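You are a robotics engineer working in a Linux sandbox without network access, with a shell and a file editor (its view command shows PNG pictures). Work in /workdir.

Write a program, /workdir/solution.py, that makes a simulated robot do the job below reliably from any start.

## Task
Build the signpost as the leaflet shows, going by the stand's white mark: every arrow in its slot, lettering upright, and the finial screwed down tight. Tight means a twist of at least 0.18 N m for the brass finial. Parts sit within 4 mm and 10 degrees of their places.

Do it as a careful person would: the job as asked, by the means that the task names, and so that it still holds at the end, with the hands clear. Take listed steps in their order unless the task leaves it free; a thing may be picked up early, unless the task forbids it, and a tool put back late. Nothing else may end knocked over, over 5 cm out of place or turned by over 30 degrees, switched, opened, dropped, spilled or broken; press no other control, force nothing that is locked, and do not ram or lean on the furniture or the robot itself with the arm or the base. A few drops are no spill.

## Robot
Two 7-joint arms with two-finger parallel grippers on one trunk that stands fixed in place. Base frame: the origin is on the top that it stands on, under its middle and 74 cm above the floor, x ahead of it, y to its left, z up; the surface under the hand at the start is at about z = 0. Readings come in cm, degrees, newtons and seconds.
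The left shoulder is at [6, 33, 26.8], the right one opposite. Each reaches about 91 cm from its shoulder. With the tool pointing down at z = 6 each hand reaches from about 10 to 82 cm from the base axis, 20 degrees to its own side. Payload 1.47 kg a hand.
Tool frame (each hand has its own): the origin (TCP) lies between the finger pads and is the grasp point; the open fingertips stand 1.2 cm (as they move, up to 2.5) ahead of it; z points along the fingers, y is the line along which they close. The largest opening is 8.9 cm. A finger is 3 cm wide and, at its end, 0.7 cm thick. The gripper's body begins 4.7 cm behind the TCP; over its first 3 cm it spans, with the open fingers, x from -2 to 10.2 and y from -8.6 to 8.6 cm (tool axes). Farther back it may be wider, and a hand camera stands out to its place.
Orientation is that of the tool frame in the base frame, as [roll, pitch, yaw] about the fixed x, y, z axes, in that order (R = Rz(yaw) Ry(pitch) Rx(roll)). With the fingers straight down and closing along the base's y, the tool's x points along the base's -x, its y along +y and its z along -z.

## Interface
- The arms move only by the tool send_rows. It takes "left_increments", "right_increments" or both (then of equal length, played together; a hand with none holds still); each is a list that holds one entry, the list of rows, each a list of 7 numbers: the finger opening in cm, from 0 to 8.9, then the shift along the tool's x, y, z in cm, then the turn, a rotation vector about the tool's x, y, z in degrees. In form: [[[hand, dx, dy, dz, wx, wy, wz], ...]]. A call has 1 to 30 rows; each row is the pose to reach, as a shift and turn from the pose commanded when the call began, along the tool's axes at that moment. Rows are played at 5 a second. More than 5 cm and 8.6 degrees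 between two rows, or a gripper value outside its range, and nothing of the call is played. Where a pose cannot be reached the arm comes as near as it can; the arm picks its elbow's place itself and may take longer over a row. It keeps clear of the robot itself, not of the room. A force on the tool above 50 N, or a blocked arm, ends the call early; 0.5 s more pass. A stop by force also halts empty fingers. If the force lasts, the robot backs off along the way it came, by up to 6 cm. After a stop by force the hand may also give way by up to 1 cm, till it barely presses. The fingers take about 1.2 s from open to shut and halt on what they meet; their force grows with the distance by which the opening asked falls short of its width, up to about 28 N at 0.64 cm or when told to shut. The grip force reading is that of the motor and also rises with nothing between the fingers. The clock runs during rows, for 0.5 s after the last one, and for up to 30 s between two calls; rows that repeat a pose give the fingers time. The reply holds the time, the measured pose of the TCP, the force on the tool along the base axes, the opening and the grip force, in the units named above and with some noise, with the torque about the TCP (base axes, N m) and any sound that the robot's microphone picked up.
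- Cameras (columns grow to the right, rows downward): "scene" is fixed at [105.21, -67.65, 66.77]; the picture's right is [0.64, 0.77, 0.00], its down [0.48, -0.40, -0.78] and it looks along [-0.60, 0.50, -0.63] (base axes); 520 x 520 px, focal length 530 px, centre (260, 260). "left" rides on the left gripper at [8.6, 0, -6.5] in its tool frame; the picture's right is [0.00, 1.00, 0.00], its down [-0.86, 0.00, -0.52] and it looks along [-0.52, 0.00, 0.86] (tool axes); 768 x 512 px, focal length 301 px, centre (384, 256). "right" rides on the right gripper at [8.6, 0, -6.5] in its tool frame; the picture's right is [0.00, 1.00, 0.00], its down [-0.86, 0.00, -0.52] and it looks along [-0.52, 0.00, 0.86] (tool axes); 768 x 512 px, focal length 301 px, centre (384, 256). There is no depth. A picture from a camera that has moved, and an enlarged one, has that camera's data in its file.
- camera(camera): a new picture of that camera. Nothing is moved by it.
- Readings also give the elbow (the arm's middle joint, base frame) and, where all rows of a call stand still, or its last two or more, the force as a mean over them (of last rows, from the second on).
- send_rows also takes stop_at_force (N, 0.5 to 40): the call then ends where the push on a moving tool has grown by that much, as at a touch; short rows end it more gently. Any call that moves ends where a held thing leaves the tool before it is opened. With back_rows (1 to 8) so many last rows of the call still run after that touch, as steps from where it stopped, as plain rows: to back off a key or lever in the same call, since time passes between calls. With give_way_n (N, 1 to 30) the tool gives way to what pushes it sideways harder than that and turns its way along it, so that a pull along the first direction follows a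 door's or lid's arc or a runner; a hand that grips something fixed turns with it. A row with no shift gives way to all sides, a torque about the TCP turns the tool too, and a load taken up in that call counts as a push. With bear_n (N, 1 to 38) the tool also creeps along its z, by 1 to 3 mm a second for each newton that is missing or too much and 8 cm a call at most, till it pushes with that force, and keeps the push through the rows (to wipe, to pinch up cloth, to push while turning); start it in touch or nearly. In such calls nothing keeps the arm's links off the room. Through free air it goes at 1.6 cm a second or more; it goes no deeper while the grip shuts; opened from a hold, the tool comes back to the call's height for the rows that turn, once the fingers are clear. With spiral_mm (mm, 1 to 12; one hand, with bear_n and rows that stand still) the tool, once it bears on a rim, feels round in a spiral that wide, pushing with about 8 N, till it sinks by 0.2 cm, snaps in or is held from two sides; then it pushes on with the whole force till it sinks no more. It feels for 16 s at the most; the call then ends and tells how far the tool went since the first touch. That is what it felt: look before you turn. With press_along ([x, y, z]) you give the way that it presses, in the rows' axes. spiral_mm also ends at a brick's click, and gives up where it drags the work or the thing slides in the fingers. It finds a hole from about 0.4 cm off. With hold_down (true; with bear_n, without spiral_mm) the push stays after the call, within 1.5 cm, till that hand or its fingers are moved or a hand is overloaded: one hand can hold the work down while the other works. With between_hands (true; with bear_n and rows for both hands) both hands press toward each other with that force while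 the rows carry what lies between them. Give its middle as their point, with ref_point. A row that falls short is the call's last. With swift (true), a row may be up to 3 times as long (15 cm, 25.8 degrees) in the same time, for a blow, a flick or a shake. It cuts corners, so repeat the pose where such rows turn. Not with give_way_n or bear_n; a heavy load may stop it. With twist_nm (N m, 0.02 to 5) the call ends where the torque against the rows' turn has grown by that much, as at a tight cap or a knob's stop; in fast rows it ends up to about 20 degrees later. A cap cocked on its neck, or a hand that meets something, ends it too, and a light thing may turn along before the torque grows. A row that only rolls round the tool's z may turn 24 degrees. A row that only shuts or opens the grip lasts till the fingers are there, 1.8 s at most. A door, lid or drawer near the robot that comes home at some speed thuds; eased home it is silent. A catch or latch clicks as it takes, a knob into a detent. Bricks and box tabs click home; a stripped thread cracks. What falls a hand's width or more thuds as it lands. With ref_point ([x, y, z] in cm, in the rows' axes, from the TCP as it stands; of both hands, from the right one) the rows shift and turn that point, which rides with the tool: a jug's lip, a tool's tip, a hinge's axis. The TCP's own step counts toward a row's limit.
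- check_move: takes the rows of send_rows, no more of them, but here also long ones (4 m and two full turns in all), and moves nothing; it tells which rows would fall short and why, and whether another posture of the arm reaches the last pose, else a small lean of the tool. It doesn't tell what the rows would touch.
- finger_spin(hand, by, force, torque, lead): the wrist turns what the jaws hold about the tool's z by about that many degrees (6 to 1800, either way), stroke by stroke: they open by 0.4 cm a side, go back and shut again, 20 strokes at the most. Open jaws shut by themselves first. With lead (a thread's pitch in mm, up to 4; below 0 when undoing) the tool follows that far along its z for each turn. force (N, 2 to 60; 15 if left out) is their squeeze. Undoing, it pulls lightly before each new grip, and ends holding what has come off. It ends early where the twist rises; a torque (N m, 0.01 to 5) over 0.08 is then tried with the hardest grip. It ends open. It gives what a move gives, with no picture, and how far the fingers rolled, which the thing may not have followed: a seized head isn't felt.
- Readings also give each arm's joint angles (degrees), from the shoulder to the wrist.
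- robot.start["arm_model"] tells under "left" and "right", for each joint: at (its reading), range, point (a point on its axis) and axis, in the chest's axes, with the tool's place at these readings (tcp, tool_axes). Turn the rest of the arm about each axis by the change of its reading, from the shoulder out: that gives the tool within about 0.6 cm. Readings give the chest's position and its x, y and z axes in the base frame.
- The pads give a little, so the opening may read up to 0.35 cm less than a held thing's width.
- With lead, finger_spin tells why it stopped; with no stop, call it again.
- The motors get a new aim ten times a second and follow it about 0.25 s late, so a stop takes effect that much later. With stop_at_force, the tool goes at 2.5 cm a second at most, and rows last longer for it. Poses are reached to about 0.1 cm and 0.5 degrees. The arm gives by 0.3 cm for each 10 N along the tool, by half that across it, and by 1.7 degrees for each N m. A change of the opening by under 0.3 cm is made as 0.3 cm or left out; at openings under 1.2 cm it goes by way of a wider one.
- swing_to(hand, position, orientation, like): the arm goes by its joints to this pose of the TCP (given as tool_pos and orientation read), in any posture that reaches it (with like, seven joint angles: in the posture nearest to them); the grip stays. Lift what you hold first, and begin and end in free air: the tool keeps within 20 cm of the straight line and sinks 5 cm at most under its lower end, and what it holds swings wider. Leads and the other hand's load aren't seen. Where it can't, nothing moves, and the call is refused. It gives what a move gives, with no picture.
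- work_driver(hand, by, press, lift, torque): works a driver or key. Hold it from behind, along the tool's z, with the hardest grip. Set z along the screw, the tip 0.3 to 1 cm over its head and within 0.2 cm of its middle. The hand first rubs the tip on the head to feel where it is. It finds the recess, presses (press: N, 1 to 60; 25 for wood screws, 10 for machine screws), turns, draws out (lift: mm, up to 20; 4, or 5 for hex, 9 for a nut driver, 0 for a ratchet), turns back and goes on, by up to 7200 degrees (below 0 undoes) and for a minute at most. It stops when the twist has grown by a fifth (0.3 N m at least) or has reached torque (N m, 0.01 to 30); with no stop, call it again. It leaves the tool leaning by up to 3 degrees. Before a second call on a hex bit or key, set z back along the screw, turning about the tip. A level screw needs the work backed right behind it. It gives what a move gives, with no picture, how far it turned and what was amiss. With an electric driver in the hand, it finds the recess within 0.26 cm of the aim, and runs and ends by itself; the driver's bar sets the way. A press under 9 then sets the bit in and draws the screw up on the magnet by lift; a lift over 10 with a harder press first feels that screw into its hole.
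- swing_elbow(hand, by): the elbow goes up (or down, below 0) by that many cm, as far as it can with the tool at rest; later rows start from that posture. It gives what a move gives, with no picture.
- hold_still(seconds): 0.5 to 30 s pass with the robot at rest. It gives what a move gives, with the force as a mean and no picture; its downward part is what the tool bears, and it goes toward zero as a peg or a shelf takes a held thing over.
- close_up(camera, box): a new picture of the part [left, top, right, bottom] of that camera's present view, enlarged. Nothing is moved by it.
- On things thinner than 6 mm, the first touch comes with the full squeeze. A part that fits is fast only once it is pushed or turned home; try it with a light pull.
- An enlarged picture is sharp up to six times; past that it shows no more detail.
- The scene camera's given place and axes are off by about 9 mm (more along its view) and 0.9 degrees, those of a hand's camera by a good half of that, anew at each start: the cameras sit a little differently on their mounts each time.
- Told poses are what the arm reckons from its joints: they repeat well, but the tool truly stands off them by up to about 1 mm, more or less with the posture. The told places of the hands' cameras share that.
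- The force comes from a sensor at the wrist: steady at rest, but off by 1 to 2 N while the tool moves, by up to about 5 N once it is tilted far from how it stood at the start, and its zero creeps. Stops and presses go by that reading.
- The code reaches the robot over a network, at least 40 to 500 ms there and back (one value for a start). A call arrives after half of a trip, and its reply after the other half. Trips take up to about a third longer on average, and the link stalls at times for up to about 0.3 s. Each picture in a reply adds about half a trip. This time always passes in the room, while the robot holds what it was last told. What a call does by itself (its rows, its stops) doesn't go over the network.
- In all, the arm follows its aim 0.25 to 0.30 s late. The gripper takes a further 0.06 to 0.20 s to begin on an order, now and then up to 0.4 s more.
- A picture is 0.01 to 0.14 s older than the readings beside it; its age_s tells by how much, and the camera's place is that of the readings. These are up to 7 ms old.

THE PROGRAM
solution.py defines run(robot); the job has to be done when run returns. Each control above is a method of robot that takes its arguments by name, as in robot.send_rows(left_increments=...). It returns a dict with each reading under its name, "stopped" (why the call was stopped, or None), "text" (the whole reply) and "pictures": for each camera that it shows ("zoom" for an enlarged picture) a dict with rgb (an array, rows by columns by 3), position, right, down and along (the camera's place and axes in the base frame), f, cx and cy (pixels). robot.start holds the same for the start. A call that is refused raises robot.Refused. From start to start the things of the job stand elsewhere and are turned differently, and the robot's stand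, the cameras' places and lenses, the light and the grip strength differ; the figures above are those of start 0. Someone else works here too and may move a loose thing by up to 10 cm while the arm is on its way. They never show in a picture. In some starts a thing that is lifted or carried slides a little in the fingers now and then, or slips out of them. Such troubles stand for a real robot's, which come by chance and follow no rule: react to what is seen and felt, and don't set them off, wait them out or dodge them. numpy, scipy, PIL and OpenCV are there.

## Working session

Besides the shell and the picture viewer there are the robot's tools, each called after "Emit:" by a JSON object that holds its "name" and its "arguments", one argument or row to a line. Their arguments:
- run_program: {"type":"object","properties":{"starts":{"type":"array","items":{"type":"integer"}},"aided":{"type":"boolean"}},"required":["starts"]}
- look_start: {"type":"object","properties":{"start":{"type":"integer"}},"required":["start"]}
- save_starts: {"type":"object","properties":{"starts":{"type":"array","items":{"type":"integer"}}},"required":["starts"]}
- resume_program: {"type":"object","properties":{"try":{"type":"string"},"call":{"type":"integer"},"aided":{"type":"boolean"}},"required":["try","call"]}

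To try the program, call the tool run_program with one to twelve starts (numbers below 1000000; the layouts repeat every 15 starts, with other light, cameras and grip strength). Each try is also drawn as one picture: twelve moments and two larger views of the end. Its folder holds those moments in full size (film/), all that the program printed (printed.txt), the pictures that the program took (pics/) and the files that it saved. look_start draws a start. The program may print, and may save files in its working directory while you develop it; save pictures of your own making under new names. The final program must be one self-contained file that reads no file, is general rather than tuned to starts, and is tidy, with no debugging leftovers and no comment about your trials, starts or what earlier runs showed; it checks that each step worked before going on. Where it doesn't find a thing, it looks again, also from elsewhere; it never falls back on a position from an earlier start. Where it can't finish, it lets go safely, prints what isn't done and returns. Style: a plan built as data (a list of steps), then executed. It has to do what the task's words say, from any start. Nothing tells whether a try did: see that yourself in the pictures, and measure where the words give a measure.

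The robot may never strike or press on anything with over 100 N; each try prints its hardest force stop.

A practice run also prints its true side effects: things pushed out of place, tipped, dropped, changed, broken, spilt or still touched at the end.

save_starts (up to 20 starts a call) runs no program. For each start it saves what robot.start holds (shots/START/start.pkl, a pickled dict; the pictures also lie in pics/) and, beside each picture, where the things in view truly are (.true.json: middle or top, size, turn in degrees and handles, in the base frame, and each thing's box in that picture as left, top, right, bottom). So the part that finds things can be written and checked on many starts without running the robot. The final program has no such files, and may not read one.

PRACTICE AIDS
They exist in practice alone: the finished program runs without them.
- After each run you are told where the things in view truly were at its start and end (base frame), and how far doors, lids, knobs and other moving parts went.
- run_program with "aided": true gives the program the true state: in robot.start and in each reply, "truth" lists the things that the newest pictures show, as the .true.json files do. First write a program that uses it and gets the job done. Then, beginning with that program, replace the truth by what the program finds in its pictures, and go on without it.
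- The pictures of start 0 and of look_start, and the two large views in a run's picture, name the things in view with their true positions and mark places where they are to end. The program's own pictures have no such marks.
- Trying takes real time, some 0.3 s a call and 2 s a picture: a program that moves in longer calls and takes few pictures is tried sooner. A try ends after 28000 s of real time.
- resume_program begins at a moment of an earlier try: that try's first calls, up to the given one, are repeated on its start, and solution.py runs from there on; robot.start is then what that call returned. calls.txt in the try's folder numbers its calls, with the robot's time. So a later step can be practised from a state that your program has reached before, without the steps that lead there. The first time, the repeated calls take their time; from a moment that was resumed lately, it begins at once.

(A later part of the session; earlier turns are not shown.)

```bash
cd /workdir && cat dev/src/40_vision.py dev/src/45_search.py dev/src/48_lettering.py
```

```text
# ---------------------------------------------------------------- fitting shapes to pictures

FREE = (3.0, 3.0, 3.0, 40.0, 40.0, 40.0)    # how far a fit may stray: along x, y, z and about them
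WOBBLE = 0.0012                             # by what angle (radians) a camera may look off its told way


class View:
    """A picture, the pose of its camera, and the boxes that are in its way."""

    def __init__(self, picture, arm=None, blinds=()):
        self.rgb, self.arm, self.blinds = picture["rgb"], arm, list(blinds)
        self.told = shift(*picture["position"])
        axes = np.transpose([picture["right"], picture["down"], picture["along"]])
        self.told[:3, :3] = Rotation.from_matrix(axes).as_matrix()
        self.f, self.centre = picture["f"], np.array([picture["cx"], picture["cy"]]) - 0.5
        self.size = np.array(self.rgb.shape[1::-1])
        self.images, self.edges = {}, (0, None)

    @property
    def pose(self):
        return self.told if self.arm is None or self.arm.mount is None else self.told @ self.arm.mount

    def project(self, points):
        """The pixels and the depths of points."""
        pose = self.pose
        local = (points - pose[:3, 3]) @ pose[:3, :3]
        depth = np.maximum(local[..., 2], 0.1)
        return self.centre + self.f * local[..., :2] / depth[..., None], depth

    def inside(self, pixels, margin=4):
        return ((pixels > margin) & (pixels < self.size - 1 - margin)).all(-1)

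    def footprint(self):
        """The picture's corners on the table."""
        pixels = np.array([[0, 0], [1, 0], [1, 1], [0, 1]]) * self.size
        rays = np.c_[(pixels - self.centre) / self.f, np.ones(4)] @ self.pose[:3, :3].T
        rays /= norm(rays, axis=1, keepdims=True)
        return self.pose[:3, 3] + rays * self.pose[2, 3] / np.maximum(-rays[:, 2:], 0.6)

    def sees(self, points, others=()):
        shown = self.inside(self.project(points)[0])
        eye = self.pose[:3, 3]
        shown[shown] = ~(hidden(points[shown], eye, self.blinds, -0.03) | hidden(points[shown], eye, others, 0.12))
        return shown

    def image(self, blur):
        """The picture, smoothed, on a scale on which dark and light edges count alike."""
        level = int(np.clip(np.round(np.log2(blur)), 0, 3))
        if level not in self.images:
            self.images[level] = cv2.GaussianBlur(np.sqrt(self.rgb.astype(np.float32) + 6), (0, 0), 0.8 * 2 ** level)
        return self.images[level], 2 ** level

    def outline(self, shape, pose, others=()):
        """A shape's edge points in sight, with their pixels, their normals there and the cm per pixel."""
        if not self.inside(self.project(apply(pose, shape.hull))[0], -60).any():
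            return np.zeros((0, 3)), np.zeros((0, 2)), np.zeros((0, 2)), np.zeros(0)
        points, tangents = shape.outline(apply(inv(pose), self.pose[:3, 3]))
        points, tangents = apply(pose, points), tangents @ pose[:3, :3].T
        pixels, depth = self.project(points)
        ways = (self.project(points + 0.01 * tangents)[0] - pixels) * 100 * depth[:, None] / self.f
        lengths = norm(ways, axis=1)
        keep = self.sees(points, others) & (lengths > 0.2)
        normals = ways[keep][:, ::-1] * [1, -1] / lengths[keep, None]
        return points[keep], pixels[keep], normals, depth[keep] / self.f


def sample(image, pixels):
    pixels = pixels.astype(np.float32)
    return cv2.remap(image, pixels[..., 0], pixels[..., 1], cv2.INTER_LINEAR, borderMode=cv2.BORDER_REPLICATE)


def find_edges(view, shape, pose, reach, others, nudge):
    """Looks across each edge of the shape for one in the picture; the nudge (cm) shifts the shape in it.

    Returns for each point how its place across the edge changes with a step of the pose and of the nudge,
    how far off the picture's edge lies (cm), how clear that edge is (0 to 1), and the cm per pixel.
    """
    points, pixels, normals, scale = view.outline(shape, pose, others)
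    if len(points) < 8:
        return np.zeros((0, 8)), np.zeros(0), np.zeros(0), np.zeros(0)
    pixels = pixels + nudge / scale[:, None]
    stride = np.maximum(reach / scale / 8, 0.4)
    image, blur = view.image(np.median(stride))
    taps = np.arange(-10, 11)
    across = pixels[:, None] + (stride[:, None] * taps)[..., None] * normals[:, None]
    along = (normals[:, ::-1] * [1, -1] * np.clip(0.07 / scale, 1, 5)[:, None])[:, None]
    strip = sum(sample(image, across + k * along) for k in (-1, 0, 1)) / 3
    slope = norm(strip[:, 2:] - strip[:, :-2], axis=2) / (2 * stride[:, None]) * blur
    before, middle, after = slope[:, :-2], slope[:, 1:-1], slope[:, 2:]
    clear = middle ** 2 / (middle ** 2 + 0.2 ** 2) * ((middle >= before) & (middle > after))
    best = np.argmax(clear * middle ** 0.3 * np.exp(-(taps[2:-2] / 8) ** 2), axis=1)
    before, middle, after, clear = (values[np.arange(len(best)), best] for values in (before, middle, after, clear))
    offset = best - 8 + np.clip(0.5 * (after - before) / np.maximum(2 * middle - before - after, 1e-6), -0.5, 0.5)
    inward = -((pixels - view.centre) * normals).sum(1) / view.f
    pull = np.c_[normals, inward] @ view.pose[:3, :3].T @ pose[:3, :3]
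    turning = np.radians(np.cross(apply(inv(pose), points), pull))
    return np.c_[pull, turning, normals], offset * stride * scale, clear, scale


@dataclass
class Fit:
    pose: np.ndarray
    score: float            # the share of the shape's edges that the pictures bear out
    count: int              # how many edge points were in sight
    weight: np.ndarray      # the inverse of the pose's covariance


def fit(shape, pose, views, others=(), slack=FREE, reaches=(0.3, 0.2, 0.12, 0.08), expected=None):
    """Moves a shape till its edges lie on those of the pictures; slack ties it to the expected pose."""
    expected = pose if expected is None else expected
    wobbles = [WOBBLE * norm(view.pose[:3, 3] - pose[:3, 3]) for view in views]
    tie, nudges = np.diag(1 / np.square(np.r_[slack, np.repeat(wobbles, 2)])), np.zeros((len(views), 2))
    for reach in (*reaches, reaches[-1]):
        found = [find_edges(view, shape, pose, reach, others, nudge) for view, nudge in zip(views, nudges)]
        slopes, offsets, clear, scale = (np.concatenate(column) for column in zip(*found))
        if len(offsets) < 8:
            return Fit(pose, 0.0, 0, tie[:6, :6])
        slopes = np.c_[slopes[:, :6], block_diag(*(columns[0][:, 6:] for columns in found))]
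        spread = np.hypot(0.015, 0.6 * scale)
        trust = clear / spread ** 2 * min(1.0, 40 * len(views) / len(offsets))
        astray, step = np.r_[to_step(inv(expected) @ pose), nudges.ravel()], np.zeros(len(tie))
        for width in np.array([1.0, 0.6, 0.4, 0.3]) * reach:
            misses = offsets - slopes @ step
            weights = trust / (1 + (misses / np.maximum(width, spread)) ** 2) ** 2
            weight = slopes.T * weights @ slopes + tie
            step = np.linalg.solve(weight, slopes.T * weights @ offsets - tie @ astray)
        pose, nudges = pose @ from_step(step[:6]), nudges + step[6:].reshape(-1, 2)
    score = np.mean(clear * np.exp(-0.5 * ((offsets - slopes @ step) / (1.4 * spread)) ** 2))
    return Fit(pose, float(score), len(offsets), inv(inv(weight)[:6, :6]))


def edge_maps(view, reach):
    """For eight directions, how strong (in %) an edge of that direction lies within reach pixels of each pixel."""
    radius = int(np.clip(np.round(reach), 1, 12))
    if view.edges[0] != radius:
        image, blur = view.image(radius / 4)
        dx, dy = (cv2.Sobel(image, cv2.CV_32F, *order, scale=blur / 8) for order in ((1, 0), (0, 1)))
        xx, xy, yy = (np.einsum("ijk,ijk->ij", *pair) for pair in ((dx, dx), (dx, dy), (dy, dy)))
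        strength, double = 100 * np.hypot(2 * xy, xx - yy) / (xx + yy + 0.25 ** 2), np.arctan2(2 * xy, xx - yy)
        window = cv2.getStructuringElement(cv2.MORPH_ELLIPSE, (radius | 1, radius | 1))
        maps = (np.uint8(strength * cv2.pow(np.maximum(np.cos(double - k * np.pi / 4), 0), 3)) for k in range(8))
        maps = np.int8([cv2.GaussianBlur(cv2.dilate(layer, window), (0, 0), radius / 2) for layer in maps])
        view.edges = radius, maps - np.int8(0.6 * maps.mean(0))
    return view.edges[1]


def sweep(shape, pose, views, offsets, reach, others=(), most=70):
    """How well the shape's edges meet those of the pictures when it is shifted by each of the offsets."""
    total, count = np.zeros(len(offsets)), np.zeros(len(offsets))
    for view in views:
        points, pixels, normals, scale = view.outline(shape, pose, others)
        if len(points) < 12:
            continue
        maps = edge_maps(view, reach * view.f / view.project(pose[:3, 3])[1])
        pick = np.linspace(0, len(points) - 1, min(most, len(points))).astype(int)
        ways = np.round(np.arctan2(normals[pick, 1], normals[pick, 0]) * 8 / np.pi).astype(int) % 8
        spots = view.project(points[pick] + offsets[:, None])[0]
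        shown = view.inside(spots, 0)
        spots = np.where(shown[..., None], spots + 0.5, 0).astype(int)
        total += (maps[ways, spots[..., 1], spots[..., 0]] * shown).sum(1)
        count += shown.sum(1)
    return total / (count + 15)


def grid(radius, spacing):
    """Level offsets that fill a circle."""
    line = np.arange(-int(radius / spacing), int(radius / spacing) + 1) * spacing
    offsets = np.stack(np.meshgrid(line, line, [0.0]), -1).reshape(-1, 3)
    return offsets[norm(offsets, axis=1) <= radius]


def align(shape, pose, views, radius, others=(), **options):
    """A fit from a pose that may be off by the radius."""
    offsets = grid(radius, max(0.1, radius / 12))
    best = offsets[np.argmax(sweep(shape, pose, views, offsets, max(0.12, radius / 12), others))]
    return fit(shape, shift(*best) @ pose, views, others, **options)
# ---------------------------------------------------------------- finding things in pictures

PARTS = ("block", "arrow", "roof", "collar", "finial")
# How each kind can lie: its turn from upright, the turn about the vertical after which it looks the same,
# and the step in which that turn is tried.
LYING = {
    "stand": [(turn(), 360, 6)],
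    "board": [(turn(), 180, 1.5)],
    "block": [(turn(), 90, 9), (turn(x=180), 90, 9), (turn(x=90), 360, 9)],
    "arrow": [(turn(), 360, 6), (turn(x=90), 360, 6)],
    "roof": [(turn(), 0, 20), (turn(x=180), 0, 20)],
    "collar": [(turn(), 90, 11.25), (turn(x=90), 180, 11.25)],
    "finial": [(turn(), 0, 20), (turn(y=84), 360, 15)],
}


def lowest(kind, pose):
    """The height of a thing's lowest point."""
    return apply(pose, SHAPES[kind].hull)[:, 2].min()


def resting(kind, attitude, height=0.0):
    """The pose in which a thing with that attitude stands at that height."""
    return shift(z=height - lowest(kind, attitude)) @ attitude


def rests(kind, attitude, period, step, tipped):
    """Yields how a thing may rest: its pose, the turns to try, and how far outside a board it may then be."""
    yaws = np.arange(0, period or 1, step)
    yield resting(kind, attitude), yaws, (0.5, np.inf)
    if kind in PARTS:
        yield resting(kind, attitude, BOARD_TOP), yaws, (-np.inf, 0.8)
    for tip, way in itertools.product((12, 23) if tipped else (), np.arange(0, period or 1, 45)):
        tipping = turn(z=way) @ turn(y=tip) @ turn(z=-way)
        yield resting(kind, tipping @ attitude), np.arange(0, 360, step), (-1.0, 5.0)


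def unexplained(view, boards, solids):
    """A mask of the pixels that show neither one of the solids nor the edge of a board."""
    mask = np.ones(view.size[::-1], np.int8)
    for part in [*solids, *view.blinds]:
        pixels, depth = view.project(skin([part], 8.0))
        if (depth > 1).any():
            shadow = cv2.convexHull(np.int32(pixels[depth > 1]))
            cv2.polylines(cv2.fillConvexPoly(mask, shadow, 0), [shadow], True, 0, 4)
    for pose in boards:
        _, pixels, normals, scale = view.outline(SHAPES["board"], pose)
        for pixel, run in zip(pixels, normals[:, ::-1] * [0.5, -0.5] / scale[:, None]):
            cv2.line(mask, np.int32(pixel - run), np.int32(pixel + run), 0, 5)
    return mask


class EdgeSpace:
    """Where the views agree on level edges of unknown things: a map for each height and direction."""

    RISE, LAYERS = 0.6, 12

    def __init__(self, views, cell, boards=(), solids=()):
        self.cell, self.frame = cell, turn(z=heading(views[0].pose[:3, 0]))
        spots = apply(inv(self.frame), np.concatenate([view.footprint() for view in views]))
        self.frame = self.frame @ shift(*spots.min(0)[:2])
        size = tuple(int(side / cell) for side in np.ptp(spots, axis=0)[:2])
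        masks = [unexplained(view, boards, solids) for view in views]
        middles = [view.footprint().mean(0) * [1, 1, 0] for view in views]
        edges = [edge_maps(view, cell * view.f / view.project(middle)[1]) * mask
                 for view, middle, mask in zip(views, middles, masks)]
        self.maps = np.array([self.layer(k * self.RISE, size, zip(views, middles, masks, edges))
                              for k in range(self.LAYERS)])
        table = np.ones(size[::-1], np.uint8)
        for pose in boards:
            cv2.fillConvexPoly(table, self.shadow("board", pose), 0)
        self.outside = (away(table == 0) - away(table == 1)) * cell

    def layer(self, height, size, pictures):
        maps, seen = np.zeros((8, *size[::-1]), np.float32), 0.5
        for view, middle, mask, edges in pictures:
            spots = apply(inv(self.frame), middle) + [[0, 0, height], [5, 0, height], [5, 5, height], [0, 5, height]]
            pixels = view.project(apply(self.frame, spots))[0]
            warp = cv2.getPerspectiveTransform(np.float32(pixels), np.float32(spots[:, :2] / self.cell))
            for way in range(8):
                run = level(22.5 * way)[:2] @ (pixels[[1, 3]] - pixels[0])
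                maps[way] += cv2.warpPerspective(np.int16(edges[round(heading(run) / 22.5 + 4) % 8]), warp, size)
            seen = seen + cv2.warpPerspective(np.uint8(mask), warp, size)
        return np.int16(maps / np.maximum(seen, 2.0))

    def shadow(self, kind, pose):
        """The cells under a thing."""
        cells = apply(inv(self.frame) @ pose, SHAPES[kind].hull)[:, :2] / self.cell
        return cv2.convexHull(np.int32(np.round(cells)))

    def peaks(self, kind, lying, tipped, count):
        """Yields the poses at which the outline of a thing that lies so meets the edges best."""
        best, which, poses = np.zeros(self.outside.shape, np.int16), np.zeros(self.outside.shape, np.int16), []
        for rest, yaws, (least, most) in rests(kind, *lying, tipped):
            points, tangents = SHAPES[kind].outline(apply(inv(rest), 300 * UP))
            points, tangents = apply(rest, points), tangents @ rest[:3, :3].T
            keep = np.flatnonzero((abs(tangents[:, 2]) < 0.8) & (points[:, 2] < (self.LAYERS - 0.5) * self.RISE))
            keep = keep[np.linspace(0, len(keep) - 1, 64).astype(int)]
            rim = int(norm(points[keep, :2], axis=1).max() / self.cell) + 2
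            allowed = ((self.outside >= least) & (self.outside <= most))[rim:-rim, rim:-rim]
            left, top, columns, rows = cv2.boundingRect(np.uint8(allowed))
            allowed = allowed[top:top + rows, left:left + columns]
            window = np.s_[top + rim:top + rim + rows, left + rim:left + rim + columns]
            for yaw in yaws:
                cells = np.round(apply(turn(z=yaw), points[keep]) / [self.cell, self.cell, self.RISE]).astype(int)
                ways = np.round((heading(tangents[keep].T) + yaw) / 22.5).astype(int) % 8
                score = np.zeros(allowed.shape, np.int16)
                for (x, y, layer), way in zip((cells + [left + rim, top + rim, 0]).tolist(), ways.tolist()):
                    score += self.maps[layer, way, y:y + rows, x:x + columns]
                better = (score > best[window]) & allowed
                best[window][better], which[window][better] = score[better], len(poses)
                poses.append(turn(z=yaw) @ rest)
        for _ in range(count):
            y, x = np.unravel_index(np.argmax(best), best.shape)
            if best[y, x] < 64 * 12:
                return
            pose = self.frame @ shift(x * self.cell, y * self.cell) @ poses[which[y, x]]
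            yield pose
            cv2.fillConvexPoly(best, self.shadow(kind, pose), 0)


def refine(kind, pose, views, others):
    """Fits a thing from a rough pose, and from those that are easily taken for it."""
    shape, starts = SHAPES[kind], [pose]
    if kind not in PARTS:
        return fit(shape, pose, views, others, slack=(2, 2, 0.05, 0.05, 0.05, 4), reaches=(0.6, 0.4, 0.3, 0.2))
    if kind == "arrow":
        starts = [pose @ shift(slide) @ turn(z=flip) for slide in (0, -0.5, 0.5, -1.1, 1.1) for flip in (0, 180)]
    if kind in ("roof", "finial"):
        starts = [shift(z=rise) @ pose for rise in (0, -0.5, 0.5)]
    best = Fit(pose, 0.0, 0, None)
    for count, start in enumerate(starts):
        found = fit(shape, start, views, others, (1, 1, 1, 15, 15, 15), (0.4, 0.3, 0.2, 0.12))
        best = found if found.score > best.score else best
        if count and not 0.33 < best.score < 0.82:
            break
    return laid_flat(kind, best, views, others)


def laid_flat(kind, found, views, others):
    """The fit of a part that lies flat on the table or a board, if the pictures bear that out as well."""
    axis = np.argmax(np.abs(found.pose[2, :3]))
    lean = np.cross(found.pose[:3, axis] * np.sign(found.pose[2, axis]), UP)
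    angle = np.degrees(np.arcsin(min(norm(lean), 1.0)))
    if (axis < 2 if kind == "finial" else angle > 16):
        return found
    pose = shift(*found.pose[:3, 3]) @ turn(*unit(lean + 1e-12) * angle)
    pose[:3, :3] = pose[:3, :3] @ found.pose[:3, :3]
    pose = resting(kind, pose, BOARD_TOP * (lowest(kind, pose) > BOARD_TOP / 2))
    slack = np.r_[[1.0] * 3, [0.15] * 3]
    slack[[axis, axis + 3]] = 0.05, 10
    flat = fit(SHAPES[kind], pose, views, others, slack, (0.3, 0.2, 0.12))
    return flat if flat.score > found.score - (0.15 if angle < 8 or kind == "finial" else 0.04) else found


def calibrate(arm, views, stand, others=()):
    """Finds from views of the stand how the hand's camera sits on its mount.

    Returns the stand's pose, or None if the views don't agree.
    """
    arm.mount = np.eye(4)
    prior = np.diag(1 / np.square([0.7] * 6 + [9, 9, 0.07, 0.04, 0.04, 9]))
    for radius in (2.2, 0.6, 0.2, 0.2):
        tilt = to_step(inv(shift(*stand[:2, 3]) @ turn(z=heading(stand[:3, 0]))) @ stand)
        sightings = []
        for view in views:
            found = align(SHAPES["stand"], stand, [view], radius, others, slack=(2, 2, 1.5, 1, 1, 3))
            if found.score > 0.4:
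                swing = carry(inv(stand) @ view.pose)
                trust = inv(inv(found.weight) + swing * np.repeat([0.03, 0.04], 3) ** 2 @ swing.T)
                sightings.append((np.c_[-swing, np.eye(6)], to_step(inv(stand) @ found.pose), trust))
        misses = np.zeros(len(sightings))
        for _ in range(5):
            weight, wanted = prior, -prior @ np.r_[to_step(arm.mount), tilt]
            for (slopes, offset, trust), miss in zip(sightings, misses):
                pull = slopes.T @ trust / (1 + miss / 8)
                weight, wanted = weight + pull @ slopes, wanted + pull @ offset
            step = np.linalg.solve(weight, wanted)
            misses = np.array([(slopes @ step - offset) @ trust @ (slopes @ step - offset)
                               for slopes, offset, trust in sightings])
        arm.mount, stand = arm.mount @ from_step(step[:6]), stand @ from_step(step[6:])
    if (misses < 30).sum() >= len(views) - 1:
        return stand
    arm.mount = None
    return None


def find_leaflet(views, near):
    """Looks for the leaflet about a place; the first view faces it."""
    shape, offsets, rough = SHAPES["leaflet"], grid(26, 0.9), []
    for yaw in heading(views[0].pose[:3, 3] - near) + np.arange(-36, 37, 3):
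        pose = shift(*near[:2]) @ turn(z=yaw)
        scores = sweep(shape, pose, views[:1], offsets, 1.0, most=140)
        for _ in range(2):
            best = offsets[np.argmax(scores)]
            rough.append((scores.max(), shift(*best) @ pose))
            scores[norm(offsets - best, axis=1) < 3] = -np.inf
    rough.sort(key=lambda entry: -entry[0])
    fits = [fit(shape, pose, views, slack=(2, 2, 0.1, 0.1, 0.1, 3), reaches=(1.2, 0.8, 0.5, 0.3))
            for _, pose in rough[:8]]
    return max(fits, key=lambda found: found.score)
# ---------------------------------------------------------------- telling the arrows apart

# Each arrow's word, and its paint as the logarithms of its red, green and blue over those of a board.
ARROWS = {
    "yellow": ("HENS", (0.41, 0.47, -0.16)), "blue": ("POND", (-0.92, -0.33, 0.58)),
    "red": ("BARN", (0.17, -0.47, -0.15)), "orange": ("GATE", (0.38, 0.01, -0.2)),
    "green": ("WOODS", (-0.78, -0.04, -0.19)), "white": ("HOME", (0.32, 0.51, 0.86)),
    "purple": ("HERBS", (-0.4, -0.52, 0.45)), "pink": ("ROSES", (0.4, 0.22, 0.73)),
    "black": ("BEES", (-0.93, -0.74, -0.36)),
}


def paint(pose, half, views, others):
    """The logarithms of the usual colour on the upper face of a box."""
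    axis = np.argmax(np.abs(pose[2, :3]))
    spots = np.stack(np.meshgrid(*[np.linspace(-0.65, 0.65, 7)] * 3), -1).reshape(-1, 3)
    spots[:, axis] = np.sign(pose[2, axis])
    spots = apply(pose, np.unique(spots, axis=0) * half)
    colours = [sample(view.rgb, view.project(spots)[0][None])[0][view.sees(spots, others)] for view in views]
    return np.log(np.median(np.concatenate([[[128] * 3], *colours]), axis=0) + 8)


def ink(picture):
    """The lettering in a picture of a plain face, cut to its extent and brought to a standard size and contrast."""
    grey = cv2.GaussianBlur(np.float32(picture.sum(2)), (0, 0), 1)
    grey *= np.sign(grey[8:-8].mean() - np.median(np.c_[grey[8:-8, :4], grey[8:-8, -4:]]))
    grey -= np.percentile(grey, 12, axis=1, keepdims=True)
    marked = grey > 0.45 * np.percentile(grey, 97)
    rows, columns = (np.flatnonzero(marked.mean(axis) > 0.06) for axis in (1, 0))
    if len(rows) < 5 or len(columns) < 20:
        return np.zeros((20, 80))
    word = cv2.resize(grey[rows[0]:rows[-1] + 1, columns[0]:columns[-1] + 1], (80, 20), interpolation=cv2.INTER_AREA)
    word = cv2.GaussianBlur(word, (0, 0), 1.3)
    return unit(word - word.mean())


@lru_cache(maxsize=None)
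def printed(word):
    sheet = np.zeros((60, 220, 3), np.uint8)
    return ink(cv2.putText(sheet, word, (15, 45), cv2.FONT_HERSHEY_SIMPLEX, 1.4, (255, 255, 255), 5).astype(float))


def face_picture(pose, view, others):
    """An arrow's lettered face as it would look from straight ahead, or None if the view shows it poorly."""
    sight = apply(inv(pose), view.pose[:3, 3])
    side = np.sign(sight[1])
    along, up = np.meshgrid(-0.1 - side * np.linspace(-3.4, 3.4, 136), np.linspace(1.0, -1.0, 40))
    spots = apply(pose, np.stack([along, 0 * up + 0.6 * side, up], -1))
    if view.f * abs(sight[1]) / (sight @ sight) < 7 or not view.sees(spots[::4, ::8].reshape(-1, 3), others).all():
        return None
    return sample(view.rgb, view.project(spots)[0]).astype(float)


def uprightness(word, pose, views, others):
    """How much better an arrow's faces show the word the right way up than upside down."""
    pictures = [face_picture(pose, view, others) for view in views]
    marks = [ink(picture) for picture in pictures if picture is not None]
    return sum(np.sum((mark - mark[::-1, ::-1]) * printed(word)) for mark in marks)
```

```bash
cd /workdir && cat dev/src/60_planner.py dev/src/65_plan.py
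```

```text
# ---------------------------------------------------------------- choosing grasps and ways

SAFE = 28.5                 # above this height the hand is clear of everything on the table
SPARE = 0.9                 # how much wider than a thing the fingers open
PAD_HALF, PAD_LENGTH = 1.5, 3.6
# For each kind: the zone that the pads may press on, the least area of it to cover, and the attitudes in
# which the fingers come down on it and close along y.
GRIP_ZONES = {
    "arrow": (box((-3.7, 3.4), (-0.6, 0.6), (-1.3, 1.3)), 0.8,
              [turn(z=yaw) @ turn(x=roll) for yaw in (0, 180) for roll in (0, 90, 180, 270)]),
    "block": (box((-2.5, 2.5), (-2.5, 2.5), (-1.7, 1.7)), 2.5, [turn(), turn(y=180)]),
    "collar": (box((-1.5, 1.5), (-1.5, 1.5), (-2.0, 2.0)), 2.0, [turn()]),
    "roof": (box((-0.8, 0.8), (-2.9, 2.9), (-0.7, 0.2)), 0.75, [turn(), turn(y=180)]),
    "finial": (box((-0.5, 0.5), (-1.32, 1.32), (-0.13, 0.87)), 0.93, [turn(), turn(y=84), turn(y=-84)]),
}
# The turns that leave each kind as it is.
SYMMETRIES = {
    "arrow": [turn()],
    "block": [turn(z=yaw) for yaw in range(0, 360, 90)],
    "collar": [turn(z=yaw) @ turn(x=roll) for yaw in range(0, 360, 90) for roll in (0, 180)],
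    "roof": [turn(z=yaw) for yaw in range(0, 360, 15)],
    "finial": [turn(z=yaw) for yaw in range(0, 360, 15)],
}
# How each kind may be set down for a new grasp: its attitude, the turns to try, and what that costs.
STAGINGS = {
    "arrow": [(turn(), range(0, 360, 30), 4), (turn(y=-90), range(0, 360, 30), 6),
              (turn(x=90), range(0, 360, 60), 4), (turn(x=-90), range(0, 360, 60), 4)],
    "block": [(turn(), (0, 30, 60), 4), (turn(y=90), range(0, 360, 45), 4)],
    "collar": [(turn(), (0, 30, 60), 4)],
    "roof": [(turn(), (0,), 4), (turn(y=90), range(0, 360, 45), 8)],
    "finial": [(turn(), (0,), 4)],
}


@dataclass
class Grasps:
    """Ways to hold a thing: the tool's poses in its frame, its width there, and how poor each hold is."""
    tools: np.ndarray
    widths: np.ndarray
    costs: np.ndarray


@lru_cache(maxsize=None)
def grasps(kind):
    zone, least, attitudes = GRIP_ZONES[kind]
    found, surface = [], skin(SHAPES[kind].bulk, 1.0)
    for attitude in attitudes:
        rest = resting(kind, attitude)
        middle, half = rest @ zone[0], zone[1]
        across = np.argmax(np.abs(middle[1, :3]))
        width = round(2 * half[across], 2)
        lines = [[0.0] if axis == across else np.arange(0.05 - h, h, 0.1) for axis, h in enumerate(half)]
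        face = apply(middle, np.stack(np.meshgrid(*lines), -1).reshape(-1, 3))
        tip, stride = finger_tip(width), 0.3 + 0.13 * half[0]
        work = apply(rest, [-4.5 * (kind == "arrow"), 0, 0])
        for lean, gap, along in itertools.product(np.arange(-75, 53, 7.5), (0.2, 0.35, 0.9, 1.6), range(-5, 6)):
            height = gap + PAD_HALF * abs(np.sin(np.radians(lean)))
            tool = shift(along * stride, 0, height) @ downward(0, lean) @ shift(z=-tip)
            x, _, z = apply(inv(tool), face).T
            patch = face[(np.abs(x) < PAD_HALF) & (z < tip) & (z > tip - PAD_LENGTH)]
            if 0.01 * len(patch) < least:
                continue
            if distances(apply(inv(tool) @ rest, surface), hand_boxes(width + SPARE)[4:]).min() > 0.3:
                spread = np.sqrt(patch.var(0).sum())
                found.append((inv(rest) @ tool, width, 1.5 / spread + 0.25 * abs(patch[:, 0].mean() - work[0])))
    tools, widths, costs = map(np.array, zip(*found))
    return Grasps(tools, widths, costs - costs.min())


class Relief:
    """The height of everything on the table, widened by each of some margins."""

    CELL, CORNER, SIZE = 0.15, np.array([-45.0, -100.0]), np.array([1050, 1200])
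    MARGINS = (0.15, 0.3, 0.6, 1.2)

    def __init__(self, boxes):
        self.heights = np.zeros(self.SIZE, np.float32)
        for part in boxes:
            ends = self.cells(corners([part]))
            rows, columns = (slice(low, high + 1) for low, high in zip(ends.min(0), ends.max(0)))
            enter, leave = crossing(self.spots(np.mgrid[rows, columns], 200), -UP, *part)
            self.heights[rows, columns] = np.maximum(self.heights[rows, columns], (enter < leave) * (200 - enter))
        self.layers = [self.widened(self.heights, margin) + margin for margin in self.MARGINS]

    def cells(self, points):
        return np.clip(((points[..., :2] - self.CORNER) / self.CELL).astype(int), 0, self.SIZE - 1)

    def spots(self, cells, height):
        x, y = (self.CORNER[axis] + (cells[axis] + 0.5) * self.CELL for axis in (0, 1))
        return np.stack([x, y, 0 * x + height], -1)

    def widened(self, heights, margin):
        return cv2.dilate(heights, cv2.getStructuringElement(cv2.MORPH_ELLIPSE, (2 * round(margin / self.CELL) + 1,) * 2))

    def margins(self, poses, points):
        """For each of the poses, how many of the margins the points keep."""
        points = points @ np.swapaxes(poses[:, :3, :3], 1, 2) + poses[:, None, :3, 3]
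        cells = self.cells(points) @ [self.SIZE[1], 1]
        return sum((points[..., 2] >= layer.ravel()[cells]).all(1) for layer in self.layers)

    def crowding(self, tools, width):
        """What it costs that the hand, open and shut, comes near to other things at each of its poses."""
        fingers, body = np.array([np.inf, 2.0, 0.1, 0, 0]), np.array([np.inf, np.inf, 3.0, 0.7, 0])
        wide, shut = hand_boxes(width + SPARE), hand_boxes(width)
        ends = np.r_[skin(wide[:4], 0.4), skin(shut[:4:2], 0.6)]
        costs = np.zeros(len(tools))
        for points, prices, share in ((corners(wide[:4]), fingers, 1e-3), (corners(wide[4:]), body, 1e-3),
                                      (ends, fingers, 1), (skin(wide[4:], 1.1), body, 1)):
            live = np.flatnonzero(costs < np.inf)
            for batch in np.array_split(live, len(live) // 100 + 1):
                costs[batch] += share * prices[self.margins(tools[batch], points)]
        return costs


@dataclass
class Route:
    """A way between the free air and a pose of the tool: the high pose, its posture, and the poses below it."""
    high: np.ndarray
    joints: np.ndarray
    above: np.ndarray
    near: np.ndarray
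    tool: np.ndarray


@dataclass
class Place:
    """Where a thing is or may be put, and what each grasp costs there: by arm, symmetry and grasp."""
    pose: np.ndarray
    tools: np.ndarray
    costs: np.ndarray
    price: float = 0.0


@dataclass
class Leg:
    """One carry of a thing: by which arm, along which route it is taken, how wide it is there, and whereto."""
    arm: Arm
    route: Route
    width: float
    goal: np.ndarray


class Planner:
    """Plans how the arms can take one thing somewhere, with everything else where it is."""

    def __init__(self, arms, scene, thing):
        self.arms, self.scene, self.thing = arms, scene, thing
        self.room = scene.tall(thing)
        bases = [part for arm in arms for part in moved(shift(*arm.pivots[0, :2]), disc(9, 0, 3) + disc(6.5, 0, 34))]
        self.relief = Relief(scene.bulk(thing) + bases)
        self.routes = {}

    def place(self, pose, holds, price=0.0, seat=False):
        kind = self.thing.kind
        tools = (pose @ np.array(SYMMETRIES[kind]))[:, None] @ holds.tools
        leans = np.degrees(np.arccos(np.clip(-tools[..., 2, 2], -1, 1)))
        costs = np.where((leans < 78) & (np.abs(tools[..., 2, 1]) < 0.6), (leans / 60) ** 2, np.inf)
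        costs += 6 * np.abs(tools[..., 2, 1])
        if seat and kind == "arrow":
            sight = tools[..., :3, :3] @ CAMERA_AT + tools[..., :3, 3] - apply(pose, [-4.5, 0, 0])
            costs += 2 * np.arccos(sight[..., 2] / norm(sight, axis=-1)) + np.where(holds.widths > 2, np.inf, 0)
        if seat and kind == "finial":
            costs[(leans > 6) | (norm(tools[..., :2, 3] - pose[:2, 3], axis=-1) > 0.25)] = np.inf
        reach = np.array([arm.reaches(tools) for arm in self.arms])
        for width in set(holds.widths):
            live = (costs < np.inf) & (holds.widths == width) & reach.any(0)
            costs[live] += self.relief.crowding(tools[live], width)
        return Place(pose, tools, np.where(reach, costs, np.inf), price)

    def route(self, arm, tool, width, hold):
        """A way up from a pose of the tool with the thing in the fingers, or None."""
        near = shift(*3.5 * unit(UP - tool[2, 1] * tool[:3, 1])) @ tool
        above = shift(z=5) @ near
        points = np.r_[skin(hand_boxes(width + SPARE), 1.1), apply(hold, skin(self.thing.shape.bulk, 1.0))]
        rise = max(SAFE - apply(above, points)[:, 2].min(), 0)
        inward = unit((arm.pivots[1] - tool[:3, 3]) * [1, 1, 0])
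        for joints in arm.postures(tool):
            joints = arm.follow([tool, near, above], joints, self.room)
            for pull in (0, 8, 16, -8, 26) if joints is not None else ():
                path = np.array([shift(*share * (pull * inward + rise * UP)) @ above
                                 for share in np.linspace(0, 1, 21)[1:]])
                if pull and self.relief.margins(path, points).min() < 3:
                    continue
                upper = arm.follow(path[3::4], joints, self.room)
                if upper is not None:
                    return Route(path[-1], upper, above, near, tool)
        return None

    def confirm(self, place, holds, arm, grasp):
        """The route for the best way to use a grasp at a place; if there is none, poses like it are struck out."""
        tool = place.tools[np.argmin(place.costs[arm, :, grasp]), grasp]
        key = arm, tool.round(2).tobytes()
        if key not in self.routes:
            self.routes[key] = self.route(self.arms[arm], tool, holds.widths[grasp], inv(holds.tools[grasp]))
        if self.routes[key] is None:
            turned = np.abs(place.tools[..., :3, :3] - tool[:3, :3]).max((-1, -2))
            place.costs[arm, (norm(place.tools[..., :3, 3] - tool[:3, 3], axis=-1) < 1.6) & (turned < 0.08)] = np.inf
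        return self.routes[key]

    def chain(self, start, stages, goal, holds):
        """The cost and the first leg of the cheapest way from the start, by way of two stages at most."""
        places = [start, *stages, goal]
        prices = np.array([np.inf] + [stage.price for stage in stages] + [np.inf])
        effort = np.array([arm.reluctance for arm in self.arms])[:, None] + holds.costs
        ease = np.array([place.costs.min(1).ravel() for place in places])
        while True:
            carrying, onto, tables = ease[-1], np.full(ease.shape[1], len(places) - 1), []
            for _ in range(3 if stages else 1):
                totals = ease + carrying + effort.ravel()
                tables.append((totals.min(1), totals.argmin(1), onto))
                totals = ease + (tables[-1][0] + prices)[:, None]
                carrying, onto = totals.min(0), totals.argmin(0)
            depth = int(np.argmin([table[0][0] for table in tables]))
            if tables[depth][0][0] == np.inf:
                return np.inf, None
            at, stops = 0, []
            for _, choices, onto in tables[depth::-1]:
                stops += [(at, choices[at]), (onto[choices[at]], choices[at])]
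                at = stops[-1][0]
            routes = []
            for at, choice in stops:
                routes.append(self.confirm(places[at], holds, *divmod(choice, len(holds.costs))))
                if routes[-1] is None:
                    ease[at] = places[at].costs.min(1).ravel()
                    break
            else:
                arm, grasp = divmod(stops[0][1], len(holds.costs))
                return tables[depth][0][0], Leg(self.arms[arm], routes[0], holds.widths[grasp], places[stops[1][0]].pose)

    def free_spots(self, count):
        """Level places between the boards, the stand and the leaflet, as far as can be from other things."""
        relief, ground = self.relief, self.scene.all("board", "stand", "leaflet")
        known = np.zeros(relief.SIZE, np.uint8)
        rim = relief.cells(np.concatenate([apply(thing.pose, thing.shape.hull) for thing in ground]))
        cv2.fillConvexPoly(known, cv2.convexHull(np.int32(rim[:, ::-1])), 1)
        spots = relief.spots(np.indices(relief.SIZE), relief.heights)
        on_board = np.abs(relief.heights - BOARD_TOP) < 0.1
        flat = np.maximum(away(~on_board), away((relief.heights > 0.1) | (known == 0))) * relief.CELL > 5.2
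        room = np.minimum(away(relief.heights > BOARD_TOP + 0.3), 0.6 * away(relief.heights > 8)) * relief.CELL
        stretch = np.abs(norm(spots[..., :2] - self.arms[0].pivots[1, :2], axis=-1) - 46)
        merit = np.where(flat, np.minimum(room, 12) - 0.2 * stretch, -np.inf)
        for _ in range(count):
            best = np.unravel_index(np.argmax(merit), merit.shape)
            if merit[best] > -np.inf:
                yield spots[best]
            merit[norm(spots - spots[best], axis=-1) < 14] = -np.inf

    def stages(self, holds):
        kind = self.thing.kind
        return [self.place(shift(*spot) @ turn(z=yaw) @ resting(kind, attitude), holds, price + 0.2 * rank)
                for rank, spot in enumerate(self.free_spots(2))
                for attitude, yaws, price in STAGINGS[kind] for yaw in yaws]

    def next_leg(self, seat):
        """The first carry on the thing's way to its seat, or None."""
        holds = grasps(self.thing.kind)
        start, goal = self.place(self.thing.pose, holds), self.place(seat, holds, seat=True)
        cost, leg = self.chain(start, [], goal, holds)
        if cost > 9 and start.costs.min() < np.inf:
            cost, leg = self.chain(start, self.stages(holds), goal, holds)
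        self.cost = cost
        return leg

    def way_down(self, arm, poses):
        """The route that takes the thing in the arm's fingers to the best of the poses, or None."""
        holds = Grasps(inv(arm.hold)[None], np.array([arm.span]), np.zeros(1))
        places, index = [self.place(pose, holds) for pose in poses], self.arms.index(arm)
        while True:
            place = min(places, key=lambda place: place.costs[index].min())
            if place.costs[index].min() == np.inf:
                return None
            route = self.confirm(place, holds, index, 0)
            if route:
                return route
# ---------------------------------------------------------------- the plan

@dataclass
class Step:
    """A part and its place: the height of its middle and, for an arrow, its way from the mark (anticlockwise)."""
    kind: str
    height: float
    colour: str = ""
    way: float = 0.0

    def __str__(self):
        return f"{self.colour} {self.kind} at {self.height:.1f} cm".strip()

    @property
    def seat(self):
        """The part's pose in the stand's frame."""
        return turn(z=self.way) @ shift(ARROW_OUT * (self.kind == "arrow"), 0, self.height)


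# The leaflet's tiers from the bottom up: each is a block with these arrows.
TIERS = [{"yellow": 0, "blue": -90, "red": 90}, {"orange": -90, "green": 180},
         {"white": 0, "purple": 90}, {"pink": -90, "black": 90}]


def make_plan():
    plan, top = [Step("collar", FOOT_TOP + COLLAR_HEIGHT / 2)], FOOT_TOP + COLLAR_HEIGHT
    for arrows in TIERS:
        middle, top = top + BLOCK_HEIGHT / 2, top + BLOCK_HEIGHT
        plan += [Step("block", middle)]
        plan += [Step("arrow", middle + SLOT_FLOOR + 1.3, colour, way) for colour, way in arrows.items()]
    return plan + [Step("roof", top + 0.7), Step("finial", top + 1.4 + 1.65)]
```

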